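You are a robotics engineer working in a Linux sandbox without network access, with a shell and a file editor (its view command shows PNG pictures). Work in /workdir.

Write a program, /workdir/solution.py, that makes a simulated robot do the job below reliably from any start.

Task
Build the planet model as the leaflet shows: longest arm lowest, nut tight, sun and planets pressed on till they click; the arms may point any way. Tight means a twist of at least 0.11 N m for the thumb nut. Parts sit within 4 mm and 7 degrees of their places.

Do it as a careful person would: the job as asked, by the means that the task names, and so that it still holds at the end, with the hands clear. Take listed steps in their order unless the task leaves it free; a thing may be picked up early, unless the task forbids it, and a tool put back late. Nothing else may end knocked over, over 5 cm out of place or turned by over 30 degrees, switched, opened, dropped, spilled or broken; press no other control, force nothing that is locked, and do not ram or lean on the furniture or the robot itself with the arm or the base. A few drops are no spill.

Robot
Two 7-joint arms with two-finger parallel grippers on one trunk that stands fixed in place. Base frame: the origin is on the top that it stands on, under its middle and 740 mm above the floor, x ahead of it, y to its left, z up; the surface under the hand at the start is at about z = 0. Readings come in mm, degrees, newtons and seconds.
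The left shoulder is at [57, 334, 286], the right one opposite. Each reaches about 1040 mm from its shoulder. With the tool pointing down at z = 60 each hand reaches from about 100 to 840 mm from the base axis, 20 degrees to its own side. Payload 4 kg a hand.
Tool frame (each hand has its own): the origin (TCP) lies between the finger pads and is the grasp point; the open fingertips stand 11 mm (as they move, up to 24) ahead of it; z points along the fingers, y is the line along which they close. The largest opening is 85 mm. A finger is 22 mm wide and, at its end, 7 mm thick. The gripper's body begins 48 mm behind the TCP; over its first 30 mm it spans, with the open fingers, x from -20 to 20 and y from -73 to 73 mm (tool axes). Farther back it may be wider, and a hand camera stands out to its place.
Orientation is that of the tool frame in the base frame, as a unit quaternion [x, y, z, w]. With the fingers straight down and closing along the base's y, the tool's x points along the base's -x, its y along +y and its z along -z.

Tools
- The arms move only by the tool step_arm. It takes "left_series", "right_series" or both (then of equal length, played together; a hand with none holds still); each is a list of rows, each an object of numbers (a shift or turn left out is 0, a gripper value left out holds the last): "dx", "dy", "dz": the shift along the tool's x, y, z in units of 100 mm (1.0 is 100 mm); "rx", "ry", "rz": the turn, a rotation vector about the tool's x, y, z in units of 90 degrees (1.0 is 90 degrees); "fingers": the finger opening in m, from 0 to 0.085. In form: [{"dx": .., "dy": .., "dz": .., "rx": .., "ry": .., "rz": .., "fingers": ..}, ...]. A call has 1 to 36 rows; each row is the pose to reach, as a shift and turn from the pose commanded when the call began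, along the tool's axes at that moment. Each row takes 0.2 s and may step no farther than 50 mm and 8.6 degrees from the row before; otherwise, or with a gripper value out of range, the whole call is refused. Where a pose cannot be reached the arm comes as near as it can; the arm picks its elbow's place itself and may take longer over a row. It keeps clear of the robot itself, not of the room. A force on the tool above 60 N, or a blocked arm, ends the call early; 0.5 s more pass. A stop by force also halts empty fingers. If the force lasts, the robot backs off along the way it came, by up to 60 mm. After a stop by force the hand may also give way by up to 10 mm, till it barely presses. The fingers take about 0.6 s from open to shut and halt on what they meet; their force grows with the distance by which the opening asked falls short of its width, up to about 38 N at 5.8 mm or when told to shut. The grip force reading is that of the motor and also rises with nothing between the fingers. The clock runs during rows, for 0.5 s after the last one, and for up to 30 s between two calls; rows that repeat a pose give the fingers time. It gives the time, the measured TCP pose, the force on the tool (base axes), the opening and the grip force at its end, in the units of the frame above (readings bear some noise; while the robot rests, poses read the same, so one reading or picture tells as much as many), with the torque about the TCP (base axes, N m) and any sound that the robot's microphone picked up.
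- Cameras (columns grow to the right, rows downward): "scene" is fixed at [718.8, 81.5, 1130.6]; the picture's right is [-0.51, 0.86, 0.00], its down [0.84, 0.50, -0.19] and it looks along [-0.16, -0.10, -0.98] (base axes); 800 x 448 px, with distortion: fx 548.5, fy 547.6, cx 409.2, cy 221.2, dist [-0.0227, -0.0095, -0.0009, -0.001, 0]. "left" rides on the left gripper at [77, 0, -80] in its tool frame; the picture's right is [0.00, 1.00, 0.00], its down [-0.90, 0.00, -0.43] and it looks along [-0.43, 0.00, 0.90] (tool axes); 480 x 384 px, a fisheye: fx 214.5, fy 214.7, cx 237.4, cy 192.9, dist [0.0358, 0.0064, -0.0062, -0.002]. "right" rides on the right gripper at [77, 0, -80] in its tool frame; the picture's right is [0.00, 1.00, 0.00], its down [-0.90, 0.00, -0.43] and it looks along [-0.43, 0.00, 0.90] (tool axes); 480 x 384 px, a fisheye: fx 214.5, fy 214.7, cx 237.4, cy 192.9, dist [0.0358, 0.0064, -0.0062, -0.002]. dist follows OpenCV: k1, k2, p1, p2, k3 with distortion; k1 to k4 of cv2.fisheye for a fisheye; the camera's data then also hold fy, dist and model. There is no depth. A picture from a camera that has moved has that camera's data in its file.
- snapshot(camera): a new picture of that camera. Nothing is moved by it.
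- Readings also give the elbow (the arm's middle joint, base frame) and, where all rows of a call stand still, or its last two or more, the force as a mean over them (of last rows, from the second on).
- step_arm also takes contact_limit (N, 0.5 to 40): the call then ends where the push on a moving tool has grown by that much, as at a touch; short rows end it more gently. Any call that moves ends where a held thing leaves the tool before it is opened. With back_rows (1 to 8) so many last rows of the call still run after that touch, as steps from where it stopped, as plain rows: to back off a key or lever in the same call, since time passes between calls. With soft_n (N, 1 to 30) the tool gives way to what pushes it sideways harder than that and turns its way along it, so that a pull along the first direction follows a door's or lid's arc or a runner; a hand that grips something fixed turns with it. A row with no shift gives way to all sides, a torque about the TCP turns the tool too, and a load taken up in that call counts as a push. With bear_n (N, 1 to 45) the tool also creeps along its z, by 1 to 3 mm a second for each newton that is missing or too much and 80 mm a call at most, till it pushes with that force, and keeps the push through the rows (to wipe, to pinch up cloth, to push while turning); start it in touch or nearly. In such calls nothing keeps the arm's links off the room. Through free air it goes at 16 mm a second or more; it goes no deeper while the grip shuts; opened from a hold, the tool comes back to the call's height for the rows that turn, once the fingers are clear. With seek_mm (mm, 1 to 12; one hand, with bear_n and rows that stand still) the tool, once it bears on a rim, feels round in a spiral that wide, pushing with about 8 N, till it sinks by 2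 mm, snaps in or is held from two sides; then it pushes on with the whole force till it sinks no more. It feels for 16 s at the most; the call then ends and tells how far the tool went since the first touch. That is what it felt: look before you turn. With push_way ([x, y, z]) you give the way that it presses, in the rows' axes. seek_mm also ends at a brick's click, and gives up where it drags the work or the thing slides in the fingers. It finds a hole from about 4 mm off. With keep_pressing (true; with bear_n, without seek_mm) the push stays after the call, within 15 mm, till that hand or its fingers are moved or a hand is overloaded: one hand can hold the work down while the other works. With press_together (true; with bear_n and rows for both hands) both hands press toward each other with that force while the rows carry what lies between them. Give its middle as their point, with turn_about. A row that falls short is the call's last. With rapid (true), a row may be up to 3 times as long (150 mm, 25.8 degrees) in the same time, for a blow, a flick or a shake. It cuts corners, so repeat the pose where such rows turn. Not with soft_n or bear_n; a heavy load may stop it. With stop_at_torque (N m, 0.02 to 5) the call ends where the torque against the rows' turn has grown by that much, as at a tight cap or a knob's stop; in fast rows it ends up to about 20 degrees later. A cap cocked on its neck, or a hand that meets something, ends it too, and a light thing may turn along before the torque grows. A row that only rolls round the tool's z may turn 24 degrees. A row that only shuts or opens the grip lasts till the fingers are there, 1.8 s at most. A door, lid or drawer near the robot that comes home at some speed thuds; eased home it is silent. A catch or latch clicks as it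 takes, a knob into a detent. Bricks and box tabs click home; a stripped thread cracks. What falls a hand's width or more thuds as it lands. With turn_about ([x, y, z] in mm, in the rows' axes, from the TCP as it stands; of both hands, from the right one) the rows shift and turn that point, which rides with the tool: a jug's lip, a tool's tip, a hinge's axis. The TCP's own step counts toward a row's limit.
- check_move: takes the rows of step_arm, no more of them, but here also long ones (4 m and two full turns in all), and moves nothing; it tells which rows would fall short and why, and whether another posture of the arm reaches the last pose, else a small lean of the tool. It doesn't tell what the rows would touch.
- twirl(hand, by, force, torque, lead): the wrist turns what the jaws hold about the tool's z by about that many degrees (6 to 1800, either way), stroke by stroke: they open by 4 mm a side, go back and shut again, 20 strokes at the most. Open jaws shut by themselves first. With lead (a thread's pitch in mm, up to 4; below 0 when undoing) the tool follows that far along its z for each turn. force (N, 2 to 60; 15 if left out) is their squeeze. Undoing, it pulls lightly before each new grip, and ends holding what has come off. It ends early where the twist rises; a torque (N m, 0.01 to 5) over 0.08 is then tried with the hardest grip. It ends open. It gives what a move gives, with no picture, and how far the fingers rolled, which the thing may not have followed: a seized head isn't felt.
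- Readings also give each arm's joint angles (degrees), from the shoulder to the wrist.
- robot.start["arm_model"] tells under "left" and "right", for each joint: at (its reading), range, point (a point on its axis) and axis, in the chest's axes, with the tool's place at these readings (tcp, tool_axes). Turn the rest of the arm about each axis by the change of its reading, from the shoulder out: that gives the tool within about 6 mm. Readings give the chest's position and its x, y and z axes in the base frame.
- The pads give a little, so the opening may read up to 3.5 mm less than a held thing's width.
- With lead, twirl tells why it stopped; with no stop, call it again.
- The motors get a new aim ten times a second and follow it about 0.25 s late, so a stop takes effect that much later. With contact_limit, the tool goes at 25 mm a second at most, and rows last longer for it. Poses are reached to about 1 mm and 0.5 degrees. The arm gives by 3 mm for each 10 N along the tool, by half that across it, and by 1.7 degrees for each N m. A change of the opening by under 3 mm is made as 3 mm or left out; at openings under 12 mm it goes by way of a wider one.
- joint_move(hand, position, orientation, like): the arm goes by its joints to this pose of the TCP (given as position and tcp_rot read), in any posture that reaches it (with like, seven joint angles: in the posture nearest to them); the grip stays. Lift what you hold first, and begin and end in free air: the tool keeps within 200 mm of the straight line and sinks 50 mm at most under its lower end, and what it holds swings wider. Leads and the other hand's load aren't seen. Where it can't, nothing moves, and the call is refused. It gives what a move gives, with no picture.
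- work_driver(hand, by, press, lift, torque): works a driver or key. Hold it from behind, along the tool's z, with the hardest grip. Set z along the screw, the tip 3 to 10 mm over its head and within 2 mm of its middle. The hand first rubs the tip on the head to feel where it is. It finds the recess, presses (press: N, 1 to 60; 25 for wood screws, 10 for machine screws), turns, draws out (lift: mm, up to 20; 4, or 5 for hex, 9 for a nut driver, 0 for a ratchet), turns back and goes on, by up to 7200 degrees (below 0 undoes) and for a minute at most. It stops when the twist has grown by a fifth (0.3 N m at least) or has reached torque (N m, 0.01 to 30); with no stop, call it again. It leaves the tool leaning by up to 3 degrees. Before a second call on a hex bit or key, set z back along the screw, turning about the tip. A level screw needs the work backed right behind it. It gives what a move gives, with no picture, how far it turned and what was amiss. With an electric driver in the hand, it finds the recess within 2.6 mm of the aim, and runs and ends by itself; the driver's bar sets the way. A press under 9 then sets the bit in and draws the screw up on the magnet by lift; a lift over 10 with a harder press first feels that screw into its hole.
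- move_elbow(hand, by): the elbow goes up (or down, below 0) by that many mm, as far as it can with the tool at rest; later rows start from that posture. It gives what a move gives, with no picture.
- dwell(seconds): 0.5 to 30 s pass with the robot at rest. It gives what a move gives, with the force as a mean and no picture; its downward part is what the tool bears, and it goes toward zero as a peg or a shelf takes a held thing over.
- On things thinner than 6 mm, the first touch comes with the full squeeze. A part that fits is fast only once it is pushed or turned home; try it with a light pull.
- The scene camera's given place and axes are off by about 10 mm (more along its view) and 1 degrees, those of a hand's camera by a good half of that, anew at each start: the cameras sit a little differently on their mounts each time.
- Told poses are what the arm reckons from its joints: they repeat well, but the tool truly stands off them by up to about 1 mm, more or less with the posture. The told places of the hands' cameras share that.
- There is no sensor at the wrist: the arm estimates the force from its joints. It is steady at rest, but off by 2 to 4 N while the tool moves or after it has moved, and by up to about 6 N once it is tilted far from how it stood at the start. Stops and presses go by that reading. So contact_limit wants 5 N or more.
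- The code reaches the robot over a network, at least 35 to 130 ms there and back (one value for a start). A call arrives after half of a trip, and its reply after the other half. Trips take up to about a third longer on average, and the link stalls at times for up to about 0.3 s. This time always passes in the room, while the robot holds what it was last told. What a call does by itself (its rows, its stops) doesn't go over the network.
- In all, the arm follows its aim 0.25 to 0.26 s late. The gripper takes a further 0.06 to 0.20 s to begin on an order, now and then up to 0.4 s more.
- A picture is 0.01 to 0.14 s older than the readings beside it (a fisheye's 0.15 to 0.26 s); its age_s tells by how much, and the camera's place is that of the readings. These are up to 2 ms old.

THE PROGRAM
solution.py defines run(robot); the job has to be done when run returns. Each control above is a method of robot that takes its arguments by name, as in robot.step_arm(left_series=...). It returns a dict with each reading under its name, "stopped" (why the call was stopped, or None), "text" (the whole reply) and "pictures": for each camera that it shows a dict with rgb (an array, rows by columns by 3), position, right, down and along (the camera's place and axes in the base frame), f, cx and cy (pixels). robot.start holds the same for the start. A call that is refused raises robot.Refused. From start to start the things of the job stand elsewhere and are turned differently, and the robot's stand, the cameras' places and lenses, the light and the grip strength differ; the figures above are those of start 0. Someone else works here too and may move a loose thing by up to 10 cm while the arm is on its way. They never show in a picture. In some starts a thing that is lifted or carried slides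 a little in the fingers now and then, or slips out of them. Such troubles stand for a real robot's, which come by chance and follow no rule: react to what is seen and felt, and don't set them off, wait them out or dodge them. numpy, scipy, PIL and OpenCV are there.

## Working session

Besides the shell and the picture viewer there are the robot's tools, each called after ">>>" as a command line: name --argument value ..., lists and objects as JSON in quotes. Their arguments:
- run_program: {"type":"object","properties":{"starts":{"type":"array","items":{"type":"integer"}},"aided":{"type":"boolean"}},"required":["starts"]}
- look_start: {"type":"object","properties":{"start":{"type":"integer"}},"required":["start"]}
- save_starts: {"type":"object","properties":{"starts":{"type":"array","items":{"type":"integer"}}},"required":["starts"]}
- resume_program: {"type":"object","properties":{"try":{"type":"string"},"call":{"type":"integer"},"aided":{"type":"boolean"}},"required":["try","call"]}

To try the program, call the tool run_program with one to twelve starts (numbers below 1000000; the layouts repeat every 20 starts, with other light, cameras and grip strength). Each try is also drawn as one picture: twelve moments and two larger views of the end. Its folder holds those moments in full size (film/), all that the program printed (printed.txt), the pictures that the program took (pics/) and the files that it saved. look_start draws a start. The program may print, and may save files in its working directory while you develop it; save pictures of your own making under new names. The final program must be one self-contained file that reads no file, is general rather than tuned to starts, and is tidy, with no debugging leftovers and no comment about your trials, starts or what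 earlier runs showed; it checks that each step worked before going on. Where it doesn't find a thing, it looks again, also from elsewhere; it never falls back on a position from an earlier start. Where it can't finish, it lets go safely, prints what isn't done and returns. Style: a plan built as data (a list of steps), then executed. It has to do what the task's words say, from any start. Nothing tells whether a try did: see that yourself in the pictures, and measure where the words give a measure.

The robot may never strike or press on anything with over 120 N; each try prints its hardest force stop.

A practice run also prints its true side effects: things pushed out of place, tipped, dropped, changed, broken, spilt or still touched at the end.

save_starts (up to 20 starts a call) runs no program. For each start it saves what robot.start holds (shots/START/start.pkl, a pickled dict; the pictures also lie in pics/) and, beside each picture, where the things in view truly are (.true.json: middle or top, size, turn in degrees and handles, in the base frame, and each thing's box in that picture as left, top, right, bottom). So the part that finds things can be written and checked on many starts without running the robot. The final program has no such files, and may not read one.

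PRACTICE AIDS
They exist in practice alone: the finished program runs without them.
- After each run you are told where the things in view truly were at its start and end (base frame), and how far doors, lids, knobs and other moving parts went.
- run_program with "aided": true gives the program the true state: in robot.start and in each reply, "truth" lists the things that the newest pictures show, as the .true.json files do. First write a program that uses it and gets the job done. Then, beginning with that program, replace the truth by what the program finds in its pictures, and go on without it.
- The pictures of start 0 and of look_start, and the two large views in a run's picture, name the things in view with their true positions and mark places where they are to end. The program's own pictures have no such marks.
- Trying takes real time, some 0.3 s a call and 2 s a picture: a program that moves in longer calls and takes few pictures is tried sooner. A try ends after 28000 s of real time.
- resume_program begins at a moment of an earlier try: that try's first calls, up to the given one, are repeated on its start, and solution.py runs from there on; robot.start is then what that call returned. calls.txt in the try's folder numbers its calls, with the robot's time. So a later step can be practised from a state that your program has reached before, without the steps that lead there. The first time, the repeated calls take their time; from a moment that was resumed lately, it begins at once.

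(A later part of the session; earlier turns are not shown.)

```bash
cd /workdir/dev; cat p7_shop.py p8_skills.py
```

```text
# ---------------------------------------------------------------- moving about without touching anything

CARRY_HEIGHT = 200.0


def viewing_pose(target, distance, axes, back=10.0, aside=0.0):
    """The tool's pose that shows a point at this distance from the camera, back degrees towards the fingers."""
    angle = math.radians(back)
    ahead = np.array([77 - distance * math.sin(angle), aside, distance * math.cos(angle) - 80])
    return Pose(target - axes @ ahead, axes)


class Workshop:
    """The two hands and all that is known about the things around them."""

    def __init__(self, robot):
        readings = {name: value for name, value in robot.start.items() if name.startswith(("left_", "right_"))}
        self.robot, self.hands = robot, [Hand(robot, side, readings) for side in ("left", "right")]
        self.room = self.post = None
        self.parts, self.pegs, self.parked = model_parts(), np.zeros((0, 4)), {}

    def other(self, hand):
        return self.hands[hand is self.hands[0]]

    def nearer_hands(self, point):
        return sorted(self.hands, key=lambda hand: -point[1] * hand.links.column[1])

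    def held_by(self, hand):
        return [part for part in self.parts.values() if part.holder is hand]

    def obstacles(self, without=()):
        """Balls (x, y, z, radius) that fill the post, the pegs and all parts that are not held."""
        post = [[*at_height(self.post, z), 4.5] for z in np.arange(POST_TOP - 4, FIRST_SEAT, -5)]
        parts = [part.filling() for part in self.parts.values()
                 if part.pose and not part.holder and part not in without]
        return np.concatenate([post, self.pegs] + parts)

    def ground_distance(self, points):
        from_post = np.linalg.norm(points[..., :2] - self.post[:2], axis=-1)
        dial = np.maximum(from_post - DIAL_RADIUS - 1, points[..., 2] - np.where(from_post < 28, FIRST_SEAT, DIAL_TOP))
        return np.minimum(self.room.floor_distance(points), dial)

    def gripper_room(self, pose, gap, obstacles):
        """The room that the gripper has at a pose beyond what it needs; the pads need least."""
        boxes = gripper_boxes(gap)
        needed = np.array([1.0] * 4 + [4.0] * 4 + [4.5] * 7)
        corners = pose.to_world(box_points(boxes))
        room = min((self.ground_distance(corners).min(1) - needed + 0.4).min(),
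                   (self.room.wall_distance(corners).min(1) - needed - 8).min())
        near = obstacles[np.linalg.norm(obstacles[:, :3] - pose.p + 150 * pose.R[:, 2], axis=1) < 250]
        if len(near):
            gaps = box_distance(pose.to_local(near[:, :3])[:, None], boxes[:, :3], boxes[:, 3:]) - near[:, 3:]
            room = min(room, (gaps - needed).min())
        return room

    def arm_room(self, hand, pose, mind_other=True):
        """The degrees or millimetres that the arm has to spare at a pose; below zero it cannot be there."""
        q = hand.links.solve(pose)
        if q is None:
            return -99.0
        links = hand.links.middle_line(q)
        room = min(hand.links.slack(q) - 3, self.room.wall_distance(links[:-5]).min() - 75, links[:-5, 2].min() - 90)
        if mind_other and self.other(hand) in self.parked:
            room = min(room, np.linalg.norm(links[:, None] - self.parked[self.other(hand)][1], axis=-1).min() - 140)
        return room

    def load_room(self, balls, obstacles):
        """The room that a part with this filling would have."""
        between = np.linalg.norm(balls[:, None, :3] - obstacles[:, :3], axis=-1) - obstacles[:, 3]
        nearest = [between.min(1), self.ground_distance(balls[:, :3]), self.room.wall_distance(balls[:, :3]) - 8]
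        return (np.minimum.reduce(nearest) - balls[:, 3]).min()

    def room_at(self, hand, pose, obstacles, gap=None):
        loads = [self.load_room(part.filling(pose @ part.grip), obstacles) for part in self.held_by(hand)]
        return min([self.gripper_room(pose, hand.gap if gap is None else gap, obstacles)] + loads)

    def can_stay(self, hand, pose, gap=None, room=8):
        return self.arm_room(hand, pose) > 2 and self.room_at(hand, pose, self.obstacles(), gap) > room

    def is_free(self, hand, way, gap, mind_other=True):
        """Close to things, the hand may only go straight up and down or along its fingers."""
        obstacles, start = self.obstacles(), hand.pose
        least = min(-3, self.arm_room(hand, start, mind_other) - 3)
        for goal in way:
            shift, poses = goal.p - start.p, hand.between(start, goal, 12)
            straight = min(norm(shift[:2]), norm((shift @ goal.R)[:2])) < 4 and turned(goal.R, start.R) < 6
            ends = min(self.room_at(hand, end, obstacles, gap) for end in (start, goal))
            needed = np.clip(ends - 1.5, -np.inf if straight else 5, 12)
            if (any(self.arm_room(hand, pose, mind_other) < least for pose in poses[::-3])
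                    or any(self.room_at(hand, pose, obstacles, gap) < needed for pose in poses)):
                return False
            start = goal
        return True

    def ways(self, hand, goal):
        """Lists of poses that lead to a goal: straight, by way of more and more height, and by way of the post."""
        yield [goal]
        start, heights = hand.pose, (130, CARRY_HEIGHT, 260, 330, 420)
        for detour, height, back_first, back_last in itertools.product((False, True), heights, (0, 60), (0, 60, 100)):
            first, last = backed(start, back_first), backed(goal, back_last)
            up, down = (Pose(at_height(end.p, max(end.p[2], height)), end.R) for end in (first, last))
            over_post = Pose(at_height(self.post, height), tool_axes(self.outward(hand, self.post)))
            way = [first, up] + [over_post] * detour + [down] * (back_last < 100) + [last]
            yield [pose for pose, before in zip(way, [start] + way)
                   if all(norm(pose.p - twin.p) + turned(pose.R, twin.R) > 1 for twin in (before, goal))] + [goal]

    def way_to(self, hand, goal, gap=None, mind_other=True):
        gaps = hand.gap, hand.gap if gap is None else gap
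        return next((way for way in self.ways(hand, goal) if self.is_free(hand, way, gaps, mind_other)), None)

    def elbow_leeway(self, hand, way):
        """How far the elbow may swing out on a way without coming near a wall or straightening the wrist."""
        postures = [q for q in map(hand.links.solve, [hand.pose] + hand.path(way)) if q is not None]
        from_walls = [self.room.wall_distance(hand.links.forward(q)[1][3]) - 85 for q in postures]
        from_flipping = [5 * (q[5] - 10) for q in postures if q[5] * math.cos(math.radians(q[4])) < 12]
        return min(from_walls + from_flipping + [160.0])

    def travel(self, hand, goal, gap=None, mind_other=True):
        if mind_other:
            self.park(self.other(hand))
        way = self.way_to(hand, goal, gap, mind_other)
        if not way:
            raise Trouble(f"the {hand.side} hand has no free way to {goal.p.round()}")
        hand.move(*way, gap=gap, leeway=self.elbow_leeway(hand, way))
        if mind_other and goal.p[2] > CARRY_HEIGHT + 80:
            hand.straighten()

    def park_at(self, hand, pose):
        """Set where a hand waits while the other one works."""
        self.parked[hand] = pose, hand.links.middle_line(hand.links.solve(pose))

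    @contextlib.contextmanager
    def parked_at(self, hand, pose):
        usual = self.parked[hand]
        self.park_at(hand, pose)
        try:
            yield
        finally:
            self.parked[hand] = usual

    def park(self, hand):
        pose = self.parked[hand][0]
        if norm(pose.p - hand.pose.p) > 10:
            self.travel(hand, pose, mind_other=False)

    def outward(self, hand, point):
        """The yaw at which the camera faces away from the shoulder and the last joint is at its middle."""
        return bearing(point - hand.links.column)

    def look_at(self, point, distance, hands=None, yaw=None, aside=0.0):
        """A list with a view of a point from above, by the first hand and pose that can give it; or an empty one."""
        swings = (0, 45, -45, 90, -90, 140, -140)
        for pitch, farther, swing in itertools.product((0, 20, 40, -20), (0, 40, 100), swings):
            for hand in hands or self.nearer_hands(point):
                axes = tool_axes((self.outward(hand, point) if yaw is None else yaw) + swing, pitch)
                pose = viewing_pose(point, distance + farther, axes, aside=aside)
                gap = None if self.held_by(hand) else 85
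                if self.can_stay(hand, pose, gap) and self.way_to(hand, pose, gap):
                    self.travel(hand, pose, gap)
                    return [hand.look()]
        return []

    def choose_parking(self):
        for hand in self.hands:
            angles = np.sign(hand.links.column[1]) * np.array([30, 15, 0])
            poses = (Pose(hand.links.column + 320 * heading(angle) + UP * 440, tool_axes(angle)) for angle in angles)
            self.park_at(hand, next((pose for pose in poses if self.can_stay(hand, pose, 85)), hand.pose))

    def find_room(self):
        """Find the model's base, the board and the leaflet, and turn both cameras outward."""
        views = [View(hand, self.robot.start["pictures"][hand.side]) for hand in self.hands]
        for hand in self.hands:
            hand.swing_to(Pose(at_height(hand.pose.p, 350), tool_axes(self.outward(hand, hand.pose.p))))
            views.append(hand.look())
        self.post = find_dial(views)
        if self.post is None:
            raise Trouble("the model's base is not to be seen")
        for hand in self.hands:
            balance_colours(hand, [view for view in views if view.hand is hand], self.post)
        self.room = Room(views, self.post, [hand.links.column for hand in self.hands] + [np.zeros(3)])
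        self.choose_parking()
        return views

    def calibrate(self, hand):
        """Look at the dial from several sides to learn how this hand's camera truly sits."""
        views, dial = [], self.post + UP * DIAL_TOP
        for yaw, pitch, distance, back, aside in ((70, 0, 260, 10, 0), (0, 0, 260, 15, -110), (0, 0, 200, 0, 0),
                                                  (0, 0, 260, 15, 110), (0, 25, 260, 15, 0), (-70, 0, 340, 10, 0),
                                                  (-70, 0, 210, 5, 0)):
            pose = viewing_pose(dial, distance, tool_axes(self.outward(hand, dial) + yaw, pitch), back, aside)
            if self.can_stay(hand, pose) and self.way_to(hand, pose):
                self.travel(hand, pose)
                views.append(hand.look())
        self.post = fit_mount(hand, views)
        balance_colours(hand, views, self.post)
        return views

    def survey(self, hand, distance=290.0, rows=5):
        """Views of the board and the table round it, on this hand's side."""
        depth, length, _ = self.room.board
        spots = [(x, y) for number, y in enumerate(np.linspace(-length - 70, length + 30, rows))
                 for x in (-depth - 30, depth - 60)[::1 if number % 2 else -1]]
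        points = [self.room.bench.to_world([x, y, 0]) for x, y in spots]
        points = [point for point in points if self.nearer_hands(point)[0] is hand]
        return [view for point in points[::1 if hand.side == "left" else -1] for view in self.look_at(point, distance)]


# ---------------------------------------------------------------- finding, taking and turning over parts

OPENING = 16.0
MOST_LEAN = 47.0
GOOD_GRASP = 25.0


Grasp = collections.namedtuple("Grasp", "cost hand pose width")


class NoRoom(Trouble):
    """Other things keep the gripper from a part."""


class Handling(Workshop):
    """What the hands do with loose parts."""

    def loose_parts(self):
        return [part for part in self.parts.values() if not part.mounted and not part.holder]

    def base_filling(self, radius):
        spots = [(x, y) for x, y in itertools.product(range(-80, 81, 8), repeat=2) if math.hypot(x, y) < radius - 5]
        return np.array([[*(self.post + (x, y, DIAL_TOP - 8)), 8.0] for x, y in spots])

    def ground(self, part):
        """A part cannot lie deeper than on the dial, the mat or the table."""
        on_dial = norm((part.pose.p - self.post)[:2]) < DIAL_RADIUS - 8
        lowest = (DIAL_TOP if on_dial else self.room.floor_height(part.pose.p, -8)) + part.half_height
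        part.pose = part.pose.shifted(UP * max(0.0, lowest - part.pose.p[2]))

    def search_plan(self, plan, parts):
        for part in parts:
            part.pose = part.search(plan)
            if part.pose:
                self.ground(part)
                plan.take_out(part)

    def find(self, views, wanted, middle, reach):
        """Search the views for these loose parts, within reach of a point; those not found become unknown."""
        for part in wanted:
            part.last_seen, part.pose = part.pose.p if part.pose else part.last_seen, None
        bench = self.room.bench
        self.pegs = self.pegs[np.abs(bench.to_local(self.pegs[:, :3]) - bench.to_local(middle)).max(1) > reach / 2]
        for arms in (True, False):
            known = np.concatenate([self.obstacles(), self.base_filling(DIAL_RADIUS)])
            plan = Plan(views, self.room, known, middle, reach)
            self.search_plan(plan, [part for part in wanted if isinstance(part, Arm) == arms])
        pegs = plan.pegs()
        self.pegs = np.concatenate([self.pegs, pegs[np.linalg.norm(pegs[:, :2] - middle[:2], axis=1) < 0.7 * reach]])
        missing = [part for part in wanted if not part.pose]
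        if missing and norm(middle - self.post) < reach + DIAL_RADIUS:
            known = np.concatenate([self.obstacles(), self.base_filling(HUB_RADIUS + 5)])
            self.search_plan(Plan(views, self.room, known, self.post, 2 * DIAL_RADIUS, self.post), missing)

    def take_stock(self):
        """Calibrate both cameras, look over the whole table and find every part."""
        views = self.find_room()
        for hand in self.hands:
            views += self.calibrate(hand) + self.survey(hand)
        self.room = Room(views, self.post, self.room.columns)
        self.find(views, self.loose_parts(), self.post, 1400)

    def is_gone(self, views, part):
        others = self.obstacles(without=[part])
        colour, seen = part.colour([view.without(others) for view in views], part.pose)
        return seen > 0.5 and colour < 0.2

    def review(self, views, part, middle, reach=170.0):
        """Find a part anew, and with it any neighbour that is no longer where it was."""
        moved = [other for other in self.loose_parts() if other is part or not other.pose
                 or norm(other.pose.p - middle) < reach and self.is_gone(views, other)]
        self.find(views, moved, middle, reach)

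    def search_for(self, part):
        """Look for a lost part round where it was, and then all over the table and from all sides under the model."""
        if part.last_seen is not None:
            below = at_height(part.last_seen, 0)
            views = [view for aside in (-70, 70) for view in self.look_at(below, 300, aside=aside)]
            self.review(views, part, part.last_seen, 260)
        for distance, rows in ((290, 5), (220, 8)):
            if not part.pose:
                views = [view for hand in self.hands for view in self.survey(hand, distance, rows)]
                views += [view for angle in range(distance, distance + 360, 90)
                          for view in self.look_at(self.post + 70 * heading(angle), distance)]
                self.review(views, part, self.post, 1400)
        if not part.pose:
            part.not_at.clear()
            raise Trouble(f"{part.name} is nowhere to be seen")

    def locate(self, part):
        """Measure from close by how a loose part lies; returns the views."""
        for _ in range(4):
            if not part.pose:
                self.search_for(part)
            before, grasp = part.pose, self.choose_grasp(part, rough=True)
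            hands, yaw = ([grasp.hand], yaw_of(grasp.pose.R)) if grasp else (None, None)
            views = [view for aside in (-50, 50)
                     for view in self.look_at(before.p, 165, hands, yaw, aside) or self.look_at(before.p, 165)]
            self.review(views, part, before.p)
            if part.pose and norm(part.pose.p - before.p) < 25:
                if isinstance(part, Ball):
                    self.orient_ball(part, views, before)
                return views
            part.not_at.append(before.p)
        raise Trouble(f"{part.name} is not where it seemed to be")

    def orient_ball(self, ball, views, before):
        """A socket that does not show from above points downward: as it did before, or straight down."""
        others = self.obstacles(without=[ball])
        socket = ball.find_socket([view.without(others) for view in views], ball.pose.p)
        if socket is not None:
            ball.pose = Pose(ball.pose.p, turn_onto(-UP, socket))
        elif not isinstance(ball, RingedBall):
            axis = before.R[:, 2] if before.R[2, 2] < 0.93 else UP
            ball.pose = Pose(ball.pose.p, turn_onto(UP, unit(at_height(axis, max(axis[2], 0.45)))))

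    def pin_of(self, part):
        """The top of the pin or post that a part goes on."""
        arm = self.parts.get(f"{part.name} arm")
        return arm.pose.to_world(arm.pin) if arm else at_height(self.post, POST_TOP)

    def reach_over(self, hand, point):
        """The room that an arm has with its tool pointing down at a point."""
        return self.arm_room(hand, Pose(point + UP * 25, tool_axes(self.outward(hand, point))))

    def choose_grasp(self, part, rough=False, ignoring=()):
        """The best way to take a part that the gripper has room for, or None."""
        others, everything = self.obstacles(without=[part, *ignoring]), self.obstacles(without=ignoring)
        handicap = {hand: 6 * rank + 50 * (self.reach_over(hand, self.pin_of(part)) < 7)
                    for rank, hand in enumerate(self.nearer_hands(part.pose.p))}
        best, chosen = np.inf, None
        for cost, pose, width in sorted(part.grips(), key=lambda grip: grip[0]):
            if cost >= best or rough and best < GOOD_GRASP:
                break
            cost += 25 * sum(turned(pose.R, poor.R) < 25 and norm((pose.p - poor.p)[:2]) < 12
                             for poor in part.poor_grips)
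            tight, gap = pose.shifted(UP * 3 * rough), width + OPENING
            if (cost >= best or self.gripper_room(tight, width, others) < 0
                    or self.gripper_room(tight, gap, everything) < 0):
                continue
            cost += 3 * max(0, 6 - self.gripper_room(pose.shifted(UP * 6), gap, others))
            for hand in self.hands:
                to_turn = turned(pose.R, hand.pose.R) if norm(hand.pose.p - pose.p) < 200 else 180
                total = cost + handicap[hand] + to_turn / 30
                if total < best:
                    slack = min(self.arm_room(hand, backed(pose, by)) for by in (0, 45, 145))
                    total += max(0, 25 - slack) / 3
                    if (slack > 2 and total < best
                            and min(self.gripper_room(backed(pose, by), gap, everything) for by in (15, 30, 45)) > 0):
                        best, chosen = total, Grasp(total, hand, pose, width)
        return chosen

    def pick(self, part):
        """Take a loose part and lift it; a last look from above it tells whether it is still there."""
        views = self.locate(part)
        grasp = self.choose_grasp(part)
        if not grasp:
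            self.pegs = self.pegs[np.linalg.norm(self.pegs[:, :3] - part.pose.p, axis=1) > 60]
            grasp = self.choose_grasp(part)
        if not grasp:
            raise NoRoom(f"there is no room to take {part.name}")
        _, hand, pose, width = grasp
        part.poor_grips.append(pose)
        self.travel(hand, backed(pose, 45), width + OPENING)
        view, planned = hand.look(), part.pose
        if self.is_gone([view], part):
            part.last_seen, part.pose, part.poor_grips = planned.p, None, []
            raise Trouble(f"{part.name} has been moved")
        others = self.obstacles(without=[part])
        part.pose = part.fit_once([seen.without(others) for seen in views + [view]], planned, (2.5, 1.5))[0]
        pose = pose.shifted(at_height(part.pose.p - planned.p, 0))
        if isinstance(part, Ball) and angle_between(part.pose.R[:, 2], UP) < 5:
            part.pose = Pose(part.pose.p)
        hand.move(backed(pose, 22))
        touched = hand.feel(pose, 7)["stopped"]
        if touched and norm(hand.pose.p - pose.p) > 2.5:
            hand.move(backed(pose, 45))
            raise Trouble(f"the fingers met something beside {part.name}")
        hand.settle(backed(hand.pose, 0.7) if touched else pose, 0.7)
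        hand.fingers(0)
        if not width - 3.8 < hand.gap < width + 1.8:
            held = hand.gap
            hand.fingers(width + OPENING)
            hand.move(backed(pose, 45))
            part.not_at += [part.pose.p] * (held < 9 and len(part.poor_grips) > 1)
            raise Trouble(f"the fingers shut to {held:.0f} mm instead of holding {part.name}")
        part.holder, part.width, part.grip = hand, hand.gap, hand.pose.inverse() @ part.pose
        part.grip.p[1] *= isinstance(part, Arm) and width == BAR_WIDTH
        part.taken, part.stood_upright = part.grip.p, part.pose.R[2, 2] > 0.985
        part.not_at.clear()
        self.lift(hand)
        part.poor_grips.clear()

    def lift(self, hand, by=45.0):
        """Straight up if that is free, else back along the fingers."""
        ways = [[hand.pose.shifted(UP * by)], [hand.pose.shifted(UP * 2), backed(hand.pose, by).shifted(UP * 2)]]
        hand.move(*next((way for way in ways if self.is_free(hand, way, hand.gap)), ways[1]))
        self.check_hold(hand)

    def check_hold(self, hand):
        for part in self.held_by(hand):
            if hand.gap < part.width - 3.0:
                part.last_seen, part.pose, part.holder = hand.pose.p, None, None
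                raise Trouble(f"{part.name} slipped out of the fingers")

    def let_go(self, part, resting, opening=OPENING):
        """Open a little so that the part comes to rest between the fingers, then further, and draw back."""
        hand = part.holder
        part.pose, part.holder = resting, None
        hand.fingers(max(part.width + 4, 12), 4)
        hand.fingers(part.width + opening)
        self.lift(hand)

    def showing_poses(self, ball):
        """Poses in which the hands face each other, with a held ball before the free hand's camera."""
        holder, viewer = ball.holder, self.other(ball.holder)
        side, obstacles = np.sign(holder.links.column[1]), self.obstacles()
        for y, x, height in itertools.product((0, -80, 80), (450, 510, 390, 570), (250, 310, 370)):
            frame = Pose((x, y, height), turn([0, 25, 0]))
            looking = frame @ Pose((0, side * 60, 0), tool_axes(side * 90, 90))
            axes, nearby = frame.R @ tool_axes(-side * 90, 80), backed(looking, 110)
            showing = Pose(looking.to_world([62, 0, -15 + 2 * max(0, ball.radius - 12)]) - axes @ ball.grip.p, axes)
            if (all(self.arm_room(hand, pose, False) > 8 and self.room_at(hand, pose, obstacles, gap) > 15
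                    for hand, pose, gap in ((holder, showing, None), (viewer, looking, 85), (viewer, nearby, 85)))
                    and self.way_to(holder, showing) and self.way_to(viewer, nearby, 85, False)):
                return showing, looking
        raise Trouble(f"there is no room to look under {ball.name}")

    def inspect_socket(self, ball):
        """Show a held ball to the other hand's camera, to see which way its socket points."""
        holder, viewer = ball.holder, self.other(ball.holder)
        showing, looking = self.showing_poses(ball)
        self.travel(holder, showing)
        ball.fit_in_hand(holder.look())
        self.travel(viewer, backed(looking, 110), 85, mind_other=False)
        viewer.move(looking)
        view = viewer.look()
        viewer.move(backed(looking, 110))
        self.check_hold(holder)
        socket = ball.find_socket([view], ball.middle_from_below(view, (holder.pose @ ball.grip).p))
        if socket is None:
            axis = ball.grip.R[:, 2]
            hidden = unit(at_height(axis + [1e-3, 0, 0], max(axis[2], 0.0)))
            ball.grip, ball.stood_upright = Pose(ball.grip.p, turn_onto(UP, hidden)), False
        elif angle_between(socket @ holder.pose.R, -ball.grip.R[:, 2]) > ball.socket_doubt or not ball.stood_upright:
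            ball.grip, ball.stood_upright = Pose(ball.grip.p, turn_onto(-UP, socket @ holder.pose.R)), False

    def righted(self, part):
        """The tool's axes and height that leave a held part on the mat as nearly upright as the fingers allow."""
        axis = part.grip.R[:, 2] * (np.sign(-part.grip.R[2, 2]) if isinstance(part, Ring) else 1)
        righting = rotvec_of(turn_onto(axis, -UP))
        may_fall = 3.5 if norm(righting) > 45 or not isinstance(part, Ball) else -0.4
        for share in np.linspace(min(1, 50 / (norm(righting) + 1e-6)), 0, 20):
            R = POINTING_DOWN @ turn(share * righting)
            balls = part.filling(Pose(np.zeros(3), R) @ part.grip)
            lowest_part = (balls[:, 2] - balls[:, 3]).min()
            lowest_finger = (box_points(gripper_boxes(part.width + 4)) @ R.T)[..., 2].min()
            if lowest_part - lowest_finger < may_fall:
                break
        height = BOARD_TOP - min(lowest_part + 0.3, lowest_finger - 0.6)
        return R, height, height + lowest_part - BOARD_TOP

    def roomy_spots(self, hand):
        """Spots of the mat, first those that are free all round, handy for both hands and near this one."""
        inner, obstacles = self.room.board[:2] - 35, self.obstacles()
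        spots = plan_grid(self.room.bench, -inner, inner, 35, BOARD_TOP).reshape(-1, 3)
        apart = np.linalg.norm(spots[:, None, :2] - obstacles[:, :2], axis=-1)
        roomy = np.minimum.reduce([apart.min(1) * 3, apart[:, obstacles[:, 2] > 20].min(1),
                                   self.room.wall_distance(spots) - 40,
                                   np.linalg.norm(spots - self.post, axis=1) - DIAL_RADIUS])
        awkward = sum((np.abs(np.linalg.norm(spots - either.links.column, axis=1) - 510) - 130).clip(0)
                      for either in self.hands)
        merit = roomy.clip(max=110) - awkward / 5 - np.linalg.norm(spots - hand.pose.p, axis=1) / 25
        return spots[np.argsort(-merit - 999 * (roomy > 30))][:50]

    def regrasp_cost(self, part, pose):
        """How good the next grasp of a held part would be if it lay at this pose."""
        held = part.holder
        part.holder, part.pose = None, pose
        grasp = self.choose_grasp(part)
        part.holder = held
        return grasp.cost if grasp else 999.0

    def set_down(self, part):
        """Put a held part on the mat, more upright than it was, where it can be taken better."""
        hand, obstacles = part.holder, self.obstacles()
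        R, height, fall = self.righted(part)
        choices = []
        for spot, yaw in itertools.product(self.roomy_spots(hand), (0, 180, 90, -90, 45, -45, 135, -135)):
            axes = turn(UP * (self.outward(hand, spot) + yaw)) @ R
            pose = Pose(at_height(spot - axes @ part.grip.p, height), axes)
            if (sum(spot is choice[1] for choice in choices) < 3 and self.arm_room(hand, pose) > 8
                    and self.room_at(hand, pose.shifted(UP * 6), obstacles, part.width + OPENING) > 4
                    and self.can_stay(hand, pose.shifted(UP * 30), room=15)
                    and self.way_to(hand, pose.shifted(UP * 15))):
                choices.append((self.regrasp_cost(part, (pose @ part.grip).shifted(-UP * fall)), spot, pose))
                if choices[-1][0] < GOOD_GRASP + 3 * len(choices) or len(choices) > 20:
                    break
        if not choices:
            raise Trouble(f"there is no room to put {part.name} down")
        pose = min(choices, key=lambda choice: choice[0])[2]
        self.travel(hand, pose.shifted(UP * 15))
        hand.move(pose.shifted(UP * 5))
        hand.feel(pose, 6, 1.5)
        self.let_go(part, (hand.pose @ part.grip).shifted(-UP * fall))
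```

```bash
cd /workdir/dev; cat p9_build.py
```

```text
# ---------------------------------------------------------------- building the model

NUT_TORQUE = 0.3
PRESSES = (9, 13, 17, 21, 25, 29, 34, 39, 45)
PIN_SAG = 0.025  # mm that a pin gives way under the lightest press, for each mm from the post
TIPPING_MOMENT = 1400.0  # N mm about the dial's rim that the base bears unheld


class Builder(Handling):
    """The steps of the plan, and what they do at the model itself."""

    def mounted_arms(self):
        return [part for part in self.parts.values() if isinstance(part, Arm) and part.mounted]

    def dial_near(self, views, guess):
        """The dial's middle, or None where too little of what should show of its rings is found near a guess."""
        views = [view.without(self.obstacles() + np.r_[guess - self.post, 0]) for view in views]
        middle, quality = fit_dial(views, guess)
        shown = np.isfinite([view.tones(dial_rings(middle)[0]) for view in views]).mean()
        return middle if quality > np.clip(1.75 * shown, 0.38, 0.7) else None

    def post_guesses(self, views):
        yield self.post
        rough = find_dial_again(views, self.post)
        for radius in (0.1, 6, 12):
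            yield from circle(rough, UP, radius, math.ceil(radius))[0]

    def measure_post(self, views):
        """Take the post's place from the dial's rings; if the base has been moved, find it anew."""
        if not views:
            raise Trouble("there is no room to look at the base")
        loads = [[part.filling(view.tool @ part.grip) for part in self.held_by(view.hand)] for view in views]
        views = [view.without(np.concatenate(load)) if load else view for view, load in zip(views, loads)]
        fits = (self.dial_near(views, guess) for guess in self.post_guesses(views))
        middle = next((fit for fit in fits if fit is not None), None)
        if middle is None:
            raise Trouble("the dial's rings are not to be seen")
        shift, self.post = at_height(middle - self.post, 0), at_height(middle, 0)
        for part in self.parts.values():
            if part.mounted:
                part.pose = part.pose.shifted(shift)
        return norm(shift)

    def check_post(self, views):
        """Measure the post before working at it; a base that has been moved far calls for a new approach."""
        moved = self.measure_post(views)
        if moved > 10:
            self.measure_arms()
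            raise Trouble("the base has been moved")
        return moved

    def measure_arms(self):
        """Find which way each mounted arm points now."""
        views = [view for aside in (-60, 60) for view in self.look_at(self.post + UP * PIN_TOP, 220, aside=aside)]
        self.measure_post(views)
        for arm in self.mounted_arms():
            hub = at_height(self.post, arm.seat)
            bar = sum(arm.bar_scores(view.tones, hub + UP * 2.5) for view in views)
            angle = np.argmax(bar * (1.5 - np.abs(wrap(np.arange(360) - bearing(arm.pose.R[:, 0]))) / 180))
            self.point_arm(arm, angle)

    def riders(self, arm):
        """An arm, and its planet if that is on."""
        return [part for part in (arm, self.parts[arm.name.split()[0]]) if part.mounted]

    def overhang(self, arm):
        """Balls that fill a mounted arm beyond its hub, and its planet."""
        balls = np.concatenate([part.filling() for part in self.riders(arm)])
        return balls[np.linalg.norm(balls[:, :2] - self.post[:2], axis=1) > HUB_RADIUS]

    def place_of(self, part, angle=0.0):
        """Where a part belongs on the model; an arm points at this angle."""
        if isinstance(part, Ball):
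            return Pose(self.pin_of(part) + UP * part.rise)
        return Pose(at_height(self.post, part.seat), turn(UP * angle))

    def point_arm(self, arm, angle):
        for part in self.riders(arm):
            part.pose = self.place_of(part, angle)

    def swings(self, arm, grasp):
        """For each way round, the least turn (if any) that takes an arm out of a grasp's way, as a finger's poses."""
        riders, now = self.riders(arm), bearing(arm.pose.R[:, 0])
        others, balls = self.obstacles(without=riders), self.overhang(arm)
        loose = np.concatenate([part.filling() for part in self.loose_parts() if part.pose])
        girth, height = (riders[-1].radius, riders[-1].pose.p[2] - 3) if len(riders) > 1 else (3.0, PIN_TOP - 11)

        def filling(angle):
            return np.column_stack([self.place_of(arm, angle).to_world(arm.pose.to_local(balls[:, :3])), balls[:, 3]])

        def finger(angle, sense, away, yaw):
            behind = self.place_of(arm, angle).to_world([arm.reach, -sense * (girth + 7 + away), 0])
            return Pose(at_height(behind, height + tip_reach(0)), tool_axes(angle + yaw))

        least = min(self.load_room(filling(now), loose) - 0.5, 1)
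        for sense in (1, -1):
            angles = [now]
            while len(angles) < 40 and self.load_room(filling(angles[-1]), loose) > least:
                if len(angles) > 3 and self.leaves_room(filling(angles[-3]), grasp):
                    for hand, yaw in itertools.product(self.nearer_hands(arm.pose.to_world(arm.pin)), (0, 180)):
                        poses = [finger(now, sense, 9, yaw)] + [finger(angle, sense, 0, yaw) for angle in angles]
                        if (all(self.gripper_room(pose, 0, others) > 0 for pose in poses)
                                and all(self.arm_room(hand, pose) > 4 for pose in poses)
                                and self.can_stay(hand, poses[0].shifted(UP * 45), 0, 2)):
                            yield hand, poses, angles[-1]
                    break
                angles.append(angles[-1] + sense * 4)

    def leaves_room(self, balls, grasp):
        poses = [backed(grasp.pose, by) for by in (8, 25, 45, 90)]
        return min(self.gripper_room(pose, grasp.width + OPENING, balls) for pose in poses) > 2.5

    def push_aside(self, arm, grasp):
        for hand, poses, angle in sorted(self.swings(arm, grasp), key=lambda swing: len(swing[1]))[:1]:
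            self.travel(hand, poses[0].shifted(UP * 45), 0)
            if not hand.feel(poses[0], 7)["stopped"]:
                hand.play(poses[1:37], contact_limit=15)
                self.point_arm(arm, angle)
                hand.move(hand.pose.shifted(3 * unit(poses[-2].p - poses[-1].p)))
            hand.move(hand.pose.shifted(UP * 45))
            self.measure_arms()

    def make_room(self, part):
        """Push aside the mounted arms that keep the gripper from a part, the nearest ones first."""
        self.measure_arms()
        arms = sorted(self.mounted_arms(),
                      key=lambda arm: np.linalg.norm(self.overhang(arm)[:, :2] - part.pose.p[:2], axis=1).min())
        for count in range(1, len(arms) + 1):
            grasp = self.choose_grasp(part, ignoring=[rider for arm in arms[:count] for rider in self.riders(arm)])
            if grasp:
                for arm in arms[:count]:
                    if not self.leaves_room(self.overhang(arm), grasp):
                        self.push_aside(arm, grasp)
                return

    def take_for(self, part, choose_goal):
        """Take a part so that it can go to its place, turning it over on the mat if need be; returns its pose there."""
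        for attempt in range(6):
            try:
                if not part.holder:
                    self.pick(part)
            except NoRoom:
                self.make_room(part)
                self.pick(part)
            if isinstance(part, Ball):
                self.inspect_socket(part)
            well_held = isinstance(part, Ball) or part.fit_in_hand(part.holder.look()) > 0.35 or attempt > 1
            goal = well_held and choose_goal(part)
            if goal:
                return goal
            self.set_down(part)
        raise Trouble(f"{part.name} could not be turned the right way up")

    def best_goal(self, part, goals, above):
        """Of (merit, pose) for a held part, the best pose at which the hand has room too; or None."""
        hand, obstacles, best, chosen = part.holder, self.obstacles(), -np.inf, None
        obstacles = obstacles[(obstacles[:, 2] < POST_TOP - 12) | (not isinstance(part, Arm))]
        for merit, goal in sorted(goals, key=lambda entry: -entry[0]):
            pose = goal @ part.grip.inverse()
            if merit > best and angle_between(pose.R[:, 2], -UP) < MOST_LEAN:
                poses = [pose.shifted(UP * height) for height in np.linspace(0, above, 4)]
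                room = min(self.gripper_room(each, part.width + 10, obstacles) for each in poses)
                slack = min(self.arm_room(hand, each) for each in poses[::3]) if room > 0 else 0
                merit -= 3 * max(0, 6 - room) + max(0, 25 - slack) / 2
                if slack > 4 and merit > best:
                    best, chosen = merit, goal
        return chosen

    def upright_goals(self, part, middle, camera_to=None):
        """A round part at this place, turned every way; the camera may be wanted on one side."""
        flip = POINTING_DOWN if isinstance(part, Ring) and part.grip.R[2, 2] > 0 else np.eye(3)
        goals = [Pose(middle, turn(UP * yaw) @ flip) for yaw in range(0, 360, 10)]
        wanted = self.outward(part.holder, middle) if camera_to is None else camera_to
        return [(-abs(wrap(yaw_of(goal.R @ part.grip.R.T) - wanted)) / 12, goal) for goal in goals]

    def arm_goal(self, arm):
        """The arm on the post, pointing where it is least in the way of what is still to be done."""
        loose = np.concatenate([part.filling() for part in self.loose_parts() if part.pose] + [[[0, 0, 0, 0]]])
        pins = np.array([other.pose.to_world(other.pin) for other in self.mounted_arms()] + [np.zeros(3)])
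        obstacles, goals = self.obstacles(), []
        for angle in range(0, 360, 4):
            goal = self.place_of(arm, angle)
            balls, pin = arm.filling(goal), goal.to_world(arm.pin)
            bar = balls[np.linalg.norm(balls[:, :2] - self.post[:2], axis=1) > HUB_RADIUS + 12]
            clear = [(np.linalg.norm(bar[:, None, :2] - loose[:, :2], axis=-1) - loose[:, 3]).min(),
                     self.room.wall_distance(bar[:, :3]).min() - 15, np.linalg.norm(pins - pin, axis=1).min() - 10]
            if self.load_room(bar, obstacles) > 1 and min(clear) > 5:
                worse, better = sorted(self.reach_over(hand, pin) for hand in self.hands)
                merit = min(*clear, 65) + sum(np.minimum(clear, 90)) / 10 + 4 * min(better, 15) + 8 * (worse > 8)
                goals.append((merit, goal))
        return self.best_goal(arm, goals, POST_TOP + 10 - arm.seat)

    def ring_goal(self, ring):
        return self.best_goal(ring, self.upright_goals(ring, at_height(self.post, NUT_SEAT + THREAD_LENGTH)), 25)

    def thread_on(self, part, goal):
        """Lower a held part over the post to this pose."""
        hand = part.holder

        def at(height):
            return Pose(at_height(self.post, height), goal.R) @ part.grip.inverse()

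        over = POST_TOP + part.half_height
        self.travel(hand, at(over + 10))
        for _ in range(3):
            view, before = hand.look(), hand.pose @ part.grip
            self.check_hold(hand)
            part.fit_in_hand(view)
            if self.check_post([view]) < 4 and norm((hand.pose @ part.grip).p - before.p) < 4:
                break
            self.travel(hand, at(over + 10))
        hand.settle(at(over + 2))
        hand.feel(at(goal.p[2] - 2.5), 7)
        if (hand.pose @ part.grip).p[2] > over - 3:
            hand.bear_down(6, seek_mm=4)
        for feel_round in (False, True, False):
            height = (hand.pose @ part.grip).p[2]
            if not goal.p[2] + 4 < height < over - 2:
                break
            if feel_round:
                hand.bear_down(6, seek_mm=2)
            else:
                hand.feel(hand.pose.shifted(UP * (goal.p[2] - 2.5 - height)), 9)
        self.check_hold(hand)
        height = (hand.pose @ part.grip).p[2]
        hand.ease_off()
        if height > (goal.p[2] + 6 if isinstance(part, Arm) else over - 6):
            hand.move(hand.pose.shifted(UP * (over + 10 - height)))
            self.set_down(part)
            raise Trouble(f"{part.name} caught on the post, {height - goal.p[2]:.0f} mm above its place")

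    def confirm(self, part, hand=None):
        """See that a part is at its place on the model, first from where this hand stands."""
        for attempt in range(0 if hand else 1, 4):
            if attempt == 2:
                self.measure_arms()
            views = self.look_at(part.pose.p, 190, aside=(60, -40, -110)[attempt - 1]) if attempt else [hand.look()]
            above = np.concatenate([other.filling() for other in self.parts.values()
                                    if other.mounted and other.pose.p[2] > part.pose.p[2] + 5] + [np.zeros((1, 4))])
            if views and part.shows_at([view.without(above) for view in views], part.pose):
                return
        part.last_seen, part.pose, part.mounted, part.clicked = part.pose.p, None, False, False
        raise Trouble(f"{part.name} is not to be seen at its place")

    def is_on(self, part):
        """Whether a part is on the model already; one that was lost right over its place may have dropped there."""
        lost = not part.pose and not part.holder and part.last_seen is not None
        if lost and norm((part.last_seen - self.pin_of(part))[:2]) < 80:
            part.pose, part.mounted = self.place_of(part), True
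        if part.mounted:
            with reported():
                self.measure_arms()
                self.confirm(part)
        return part.mounted

    def stack(self, part):
        """Put an arm or a ring on the post. The collar slides down the last of the way; the nut rests on the thread."""
        if not self.is_on(part):
            goal = self.take_for(part, self.arm_goal if isinstance(part, Arm) else self.ring_goal)
            hand = part.holder
            self.thread_on(part, goal)
            part.mounted = True
            self.let_go(part, self.place_of(part, bearing(goal.R[:, 0])), 10)
            self.confirm(part, hand)

    def tighten(self, nut):
        """Twirl the nut down till the twist is reached and a further try hardly turns it."""
        hand = self.nearer_hands(self.post)[0]
        gap = 2 * nut.radius + OPENING
        pose = Pose(nut.pose.p + UP * (tip_reach(2 * nut.radius) - 2), tool_axes(self.outward(hand, self.post)))
        self.travel(hand, backed(pose, 40), gap)
        self.check_post([hand.look()])
        pose = Pose(at_height(self.post, pose.p[2]), pose.R)
        hand.move(backed(pose, 20))
        hand.feel(pose, 7)
        hand.settle(pose)
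        for _ in range(12):
            reply = hand.call("twirl", hand=hand.side, by=720, force=20, torque=NUT_TORQUE, lead=THREAD_PITCH)
            tight = "rose to the torque" in (reply["stopped"] or "")
            if tight and reply["fingers rolled"] < 45 or reply["stopped"] and not tight:
                break
        self.lift(hand)
        if not tight:
            raise Trouble(f"the nut did not come tight: {reply['stopped']}")
        nut.pose = Pose(at_height(self.post, NUT_SEAT))
        self.measure_arms()

    def ball_goal(self, ball):
        """A ball goes on only if it was taken standing on its socket; so that socket's direction is known exactly."""
        top = self.pin_of(ball)
        inward = bearing(self.post - top) if ball.name != "sun" else None
        return ball.stood_upright and self.best_goal(ball, self.upright_goals(ball, top + UP * ball.rise, inward), 25)

    def measure_pin(self, ball, views):
        """The top of the pin under a held ball, or None where it is not seen near its last place."""
        arm, play = self.parts.get(f"{ball.name} arm"), 2.0
        if not arm:
            self.measure_post(views)
            return self.pin_of(ball)
        with contextlib.suppress(Trouble):
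            self.measure_post(views)
            play = 0.15 + 0.008 * arm.pin[2]
        top, others = self.pin_of(ball), self.obstacles(without=[arm])
        others = others[others[:, 2] > arm.seat + 12]
        views = [view.without(np.concatenate([others, ball.filling(view.tool @ ball.grip)])) for view in views]
        seen, quality = fit_pose(views, arm.pin_outline, Pose(top, arm.pose.R), (play, 3, 0.3, 0.5, 0.5, 1),
                                 (8, 5, 3, 1.5), arm.pose.R)
        return seen.p if quality > 0.4 and norm(seen.p - top) < 7 else None

    def aim_ball(self, ball, goal):
        """Hold a ball over its pin and measure both; returns the pin's top."""
        hand = ball.holder
        over = (goal @ ball.grip.inverse()).shifted(UP * (ball.pin_depth + 16))
        beside = [over.shifted(at_height(over.R @ [-40, side * 55, 0], height))
                  for height in (0, 20, 40) for side in (1, -1)]
        views = []
        for pose in [pose for pose in beside if self.can_stay(hand, pose)]:
            if len(views) < 2 and self.way_to(hand, pose):
                self.travel(hand, pose)
                views.append(hand.look())
        self.travel(hand, over)
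        views.append(hand.look())
        self.check_hold(hand)
        ball.fit_in_hand(views[-1])
        top = self.measure_pin(ball, views)
        if top is None or norm((top - goal.p)[:2]) > 12:
            self.measure_arms()
            raise Trouble(f"the pin for {ball.name} is not where it was")
        return top

    def press_till_click(self, ball, hand, least, most):
        """Press harder and harder, as long as the hand sinks no more than the bending of the model explains."""
        start = hand.pose.p[2]
        for force in sorted(set(np.clip(PRESSES, least, most).tolist())):
            if "snap" not in hand.sounds and hand.pose.p[2] > start - 4 - 0.5 * force:
                hand.bear_down(force, soft_n=3)
        hand.ease_off()
        ball.clicked = "snap" in hand.sounds

    def bearable(self, ball):
        """The push on a ball's pin that does not yet tip the base."""
        return TIPPING_MOMENT / max(norm((self.pin_of(ball) - self.post)[:2]) - DIAL_RADIUS, 1.0)

    def find_pin(self, ball, home, sag):
        """Lower a held ball from just above its pin, feeling round if need be; tells whether the pin went in."""
        hand = ball.holder

        def left_to_go():
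            return 0.0 if "snap" in hand.sounds else hand.pose.p[2] + sag - home.p[2]

        if not hand.feel(home.shifted(-UP * (7 + sag)), 6, 1.5)["stopped"]:
            return False
        if "snap" not in hand.sounds:
            hand.bear_down(PRESSES[0], soft_n=3)
        if left_to_go() > 0.43 * ball.pin_depth:
            hand.bear_down(PRESSES[0], seek_mm=3)
        return -6 < left_to_go() < 0.6 * ball.pin_depth and norm((hand.pose.p - home.p)[:2]) < 8

    def seat(self, ball):
        """Set a ball's socket on its pin, and press as hard as the grip and the base allow."""
        goal = self.take_for(ball, self.ball_goal)
        hand, sag = ball.holder, PIN_SAG * norm((goal.p - self.post)[:2])
        seated = Pose(self.aim_ball(ball, goal) + UP * ball.rise, goal.R)
        home = seated @ ball.grip.inverse()
        hand.settle(home.shifted(UP * (ball.pin_depth + 2)), 0.35)
        hand.sounds, ball.stood_upright = "", False
        on_pin = self.find_pin(ball, home, sag)
        if on_pin:
            self.press_till_click(ball, hand, PRESSES[1], min(self.bearable(ball), 39 if ball.name == "sun" else 25))
        hand.ease_off()
        self.check_hold(hand)
        if "snap" not in hand.sounds:
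            on_pin = on_pin and hand.pose.p[2] > home.p[2] - sag - 6
            hand.relax_at(home.shifted(UP * 1.5))  # an arm that is still bent would flick its loose planet off
            if not on_pin:
                hand.move(hand.pose.shifted(UP * (ball.pin_depth + 16)))
                self.set_down(ball)
                self.measure_arms()
                raise Trouble(f"{ball.name} did not find its pin")
        ball.mounted, ball.clicked = True, "snap" in hand.sounds
        self.let_go(ball, Pose(at_height((hand.pose @ ball.grip).p, seated.p[2])), 10)
        self.confirm(ball, hand)

    def pressing_pose(self, hand, ball):
        """Where the shut fingers touch the top of a mounted ball, or None."""
        top, others = ball.pose.p + UP * (ball.body + tip_reach(0)), self.obstacles(without=[ball])
        poses = (Pose(top, tool_axes(self.outward(hand, top) + yaw)) for yaw in (0, 45, -45, 90, -90, 135, -135))
        return next((pose for pose in poses if self.gripper_room(pose.shifted(-UP * 6), 0, others) > 0
                     and min(self.arm_room(hand, pose.shifted(UP * by)) for by in (-8, 45)) > 4), None)

    def choose_hold(self, ball):
        """A hand and a pose that hold the post while the other hand has room to press a ball."""
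        obstacles, away = self.obstacles(), bearing(self.post - ball.pose.p)
        beside = obstacles[np.linalg.norm(obstacles[:, :2] - self.post[:2], axis=1) > 1]
        hands = self.nearer_hands(self.post - ball.pose.p)
        for swing, lean, hand in itertools.product((0, 30, -30, 60, -60, 90, -90), (-20, 20, -30, 30), hands):
            axes = tool_axes(away + swing + 180 * (lean > 0), lean)
            pose = backed(Pose(at_height(self.post, NUT_SEAT + 8.5 + 11 * abs(axes[2, 0])), axes), tip_reach(8))
            if (self.gripper_room(pose, 8, beside) > 0
                    and all(self.can_stay(hand, backed(pose, by), 8 + OPENING, 0) for by in (0, 20, 45))):
                with self.parked_at(hand, pose):
                    if self.pressing_pose(self.other(hand), ball):
                        return hand, pose
        raise Trouble("there is no room to hold the base")

    @contextlib.contextmanager
    def holding_post(self, hand, pose):
        """For a while, grip the post above the nut, so that the base cannot tip."""
        planned = self.post
        self.check_post(self.look_at(self.post + UP * PIN_TOP, 200, [hand], yaw_of(pose.R)))
        pose = pose.shifted(self.post - planned)
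        self.travel(hand, backed(pose, 20), 8 + OPENING)
        hand.feel(pose, 7)
        hand.settle(pose)
        try:
            hand.fingers(0)
            with self.parked_at(hand, hand.pose):
                yield
        finally:
            hand.fingers(8 + OPENING)
            hand.move(backed(pose, 45))

    def push(self, ball, hand):
        touching = self.pressing_pose(hand, ball)
        if not touching:
            raise Trouble(f"there is no room to press {ball.name}")
        self.travel(hand, touching.shifted(UP * 20), 0)
        hand.sounds = ""
        hand.settle(touching.shifted(UP * 4))
        if hand.feel(touching.shifted(-UP * 12), 6, 1.5)["stopped"]:
            self.press_till_click(ball, hand, 13, 45)
        self.lift(hand)

    def press_home(self, ball):
        """Push a ball that sits loosely on its pin with the shut fingers; far out, the other hand holds the model."""
        if self.bearable(ball) > max(PRESSES):
            hands = sorted(self.hands, key=lambda hand: norm(hand.pose.p - ball.pose.p))
            self.push(ball, next((hand for hand in hands if self.pressing_pose(hand, ball)), hands[0]))
        else:
            holder, pose = self.choose_hold(ball)
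            with self.holding_post(holder, pose):
                self.push(ball, self.other(holder))
                self.park(self.other(holder))

    def press_on(self, ball):
        if not self.is_on(ball):
            self.seat(ball)
        if not ball.clicked:
            self.press_home(ball)
            self.confirm(ball)
        if not ball.clicked:
            raise Trouble(f"{ball.name} did not click")

    def recover(self):
        """After trouble: notice what has been lost, and take the hands up out of the way."""
        for hand in self.hands:
            with reported():
                hand.call("dwell", seconds=1.0)
                hand.ease_off()
                self.check_hold(hand)
            with reported():
                if self.room and hand.pose.p[2] < CARRY_HEIGHT - 20:
                    self.lift(hand, min(CARRY_HEIGHT - hand.pose.p[2], 110))
                hand.straighten()

    def clear_hands(self):
        """Put down whatever is still held, and take both hands away from the model."""
        for hand in self.parked:
            with reported():
                for part in self.held_by(hand):
                    self.set_down(part)
        for hand in self.parked:
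            with reported():
                self.park(hand)


@contextlib.contextmanager
def reported():
    try:
        yield
    except Trouble as trouble:
        print(f"  {trouble}")


# ---------------------------------------------------------------- the plan

PLANETS = ("Mercury", "Venus", "Earth", "Mars", "Jupiter", "Saturn", "Uranus", "Neptune")
PLAN = ([("find the base and the parts", Builder.take_stock, ())]
        + [(f"put the {name} arm on the post", Builder.stack, (f"{name} arm",)) for name in reversed(PLANETS)]
        + [("put the collar on the post", Builder.stack, ("collar",)),
           ("put the nut on the post", Builder.stack, ("nut",)),
           ("tighten the nut", Builder.tighten, ("nut",))]
        + [(f"press {name} on", Builder.press_on, (name,)) for name in PLANETS]
        + [("press the sun on", Builder.press_on, ("sun",))])
TRIES = 8


def carry_out(builder, action, names):
    for attempt in range(TRIES):
        with reported():
            action(builder, *(builder.parts[name] for name in names))
            return True
        builder.recover()
        if attempt % 2:
            builder.clear_hands()
    return False


def run(robot):
    builder, steps = Builder(robot), list(PLAN)
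    while steps and carry_out(builder, *steps[0][1:]):
        print("done:", steps.pop(0)[0])
    builder.clear_hands()
    for words, _, _ in steps:
        print("NOT done:", words)
```

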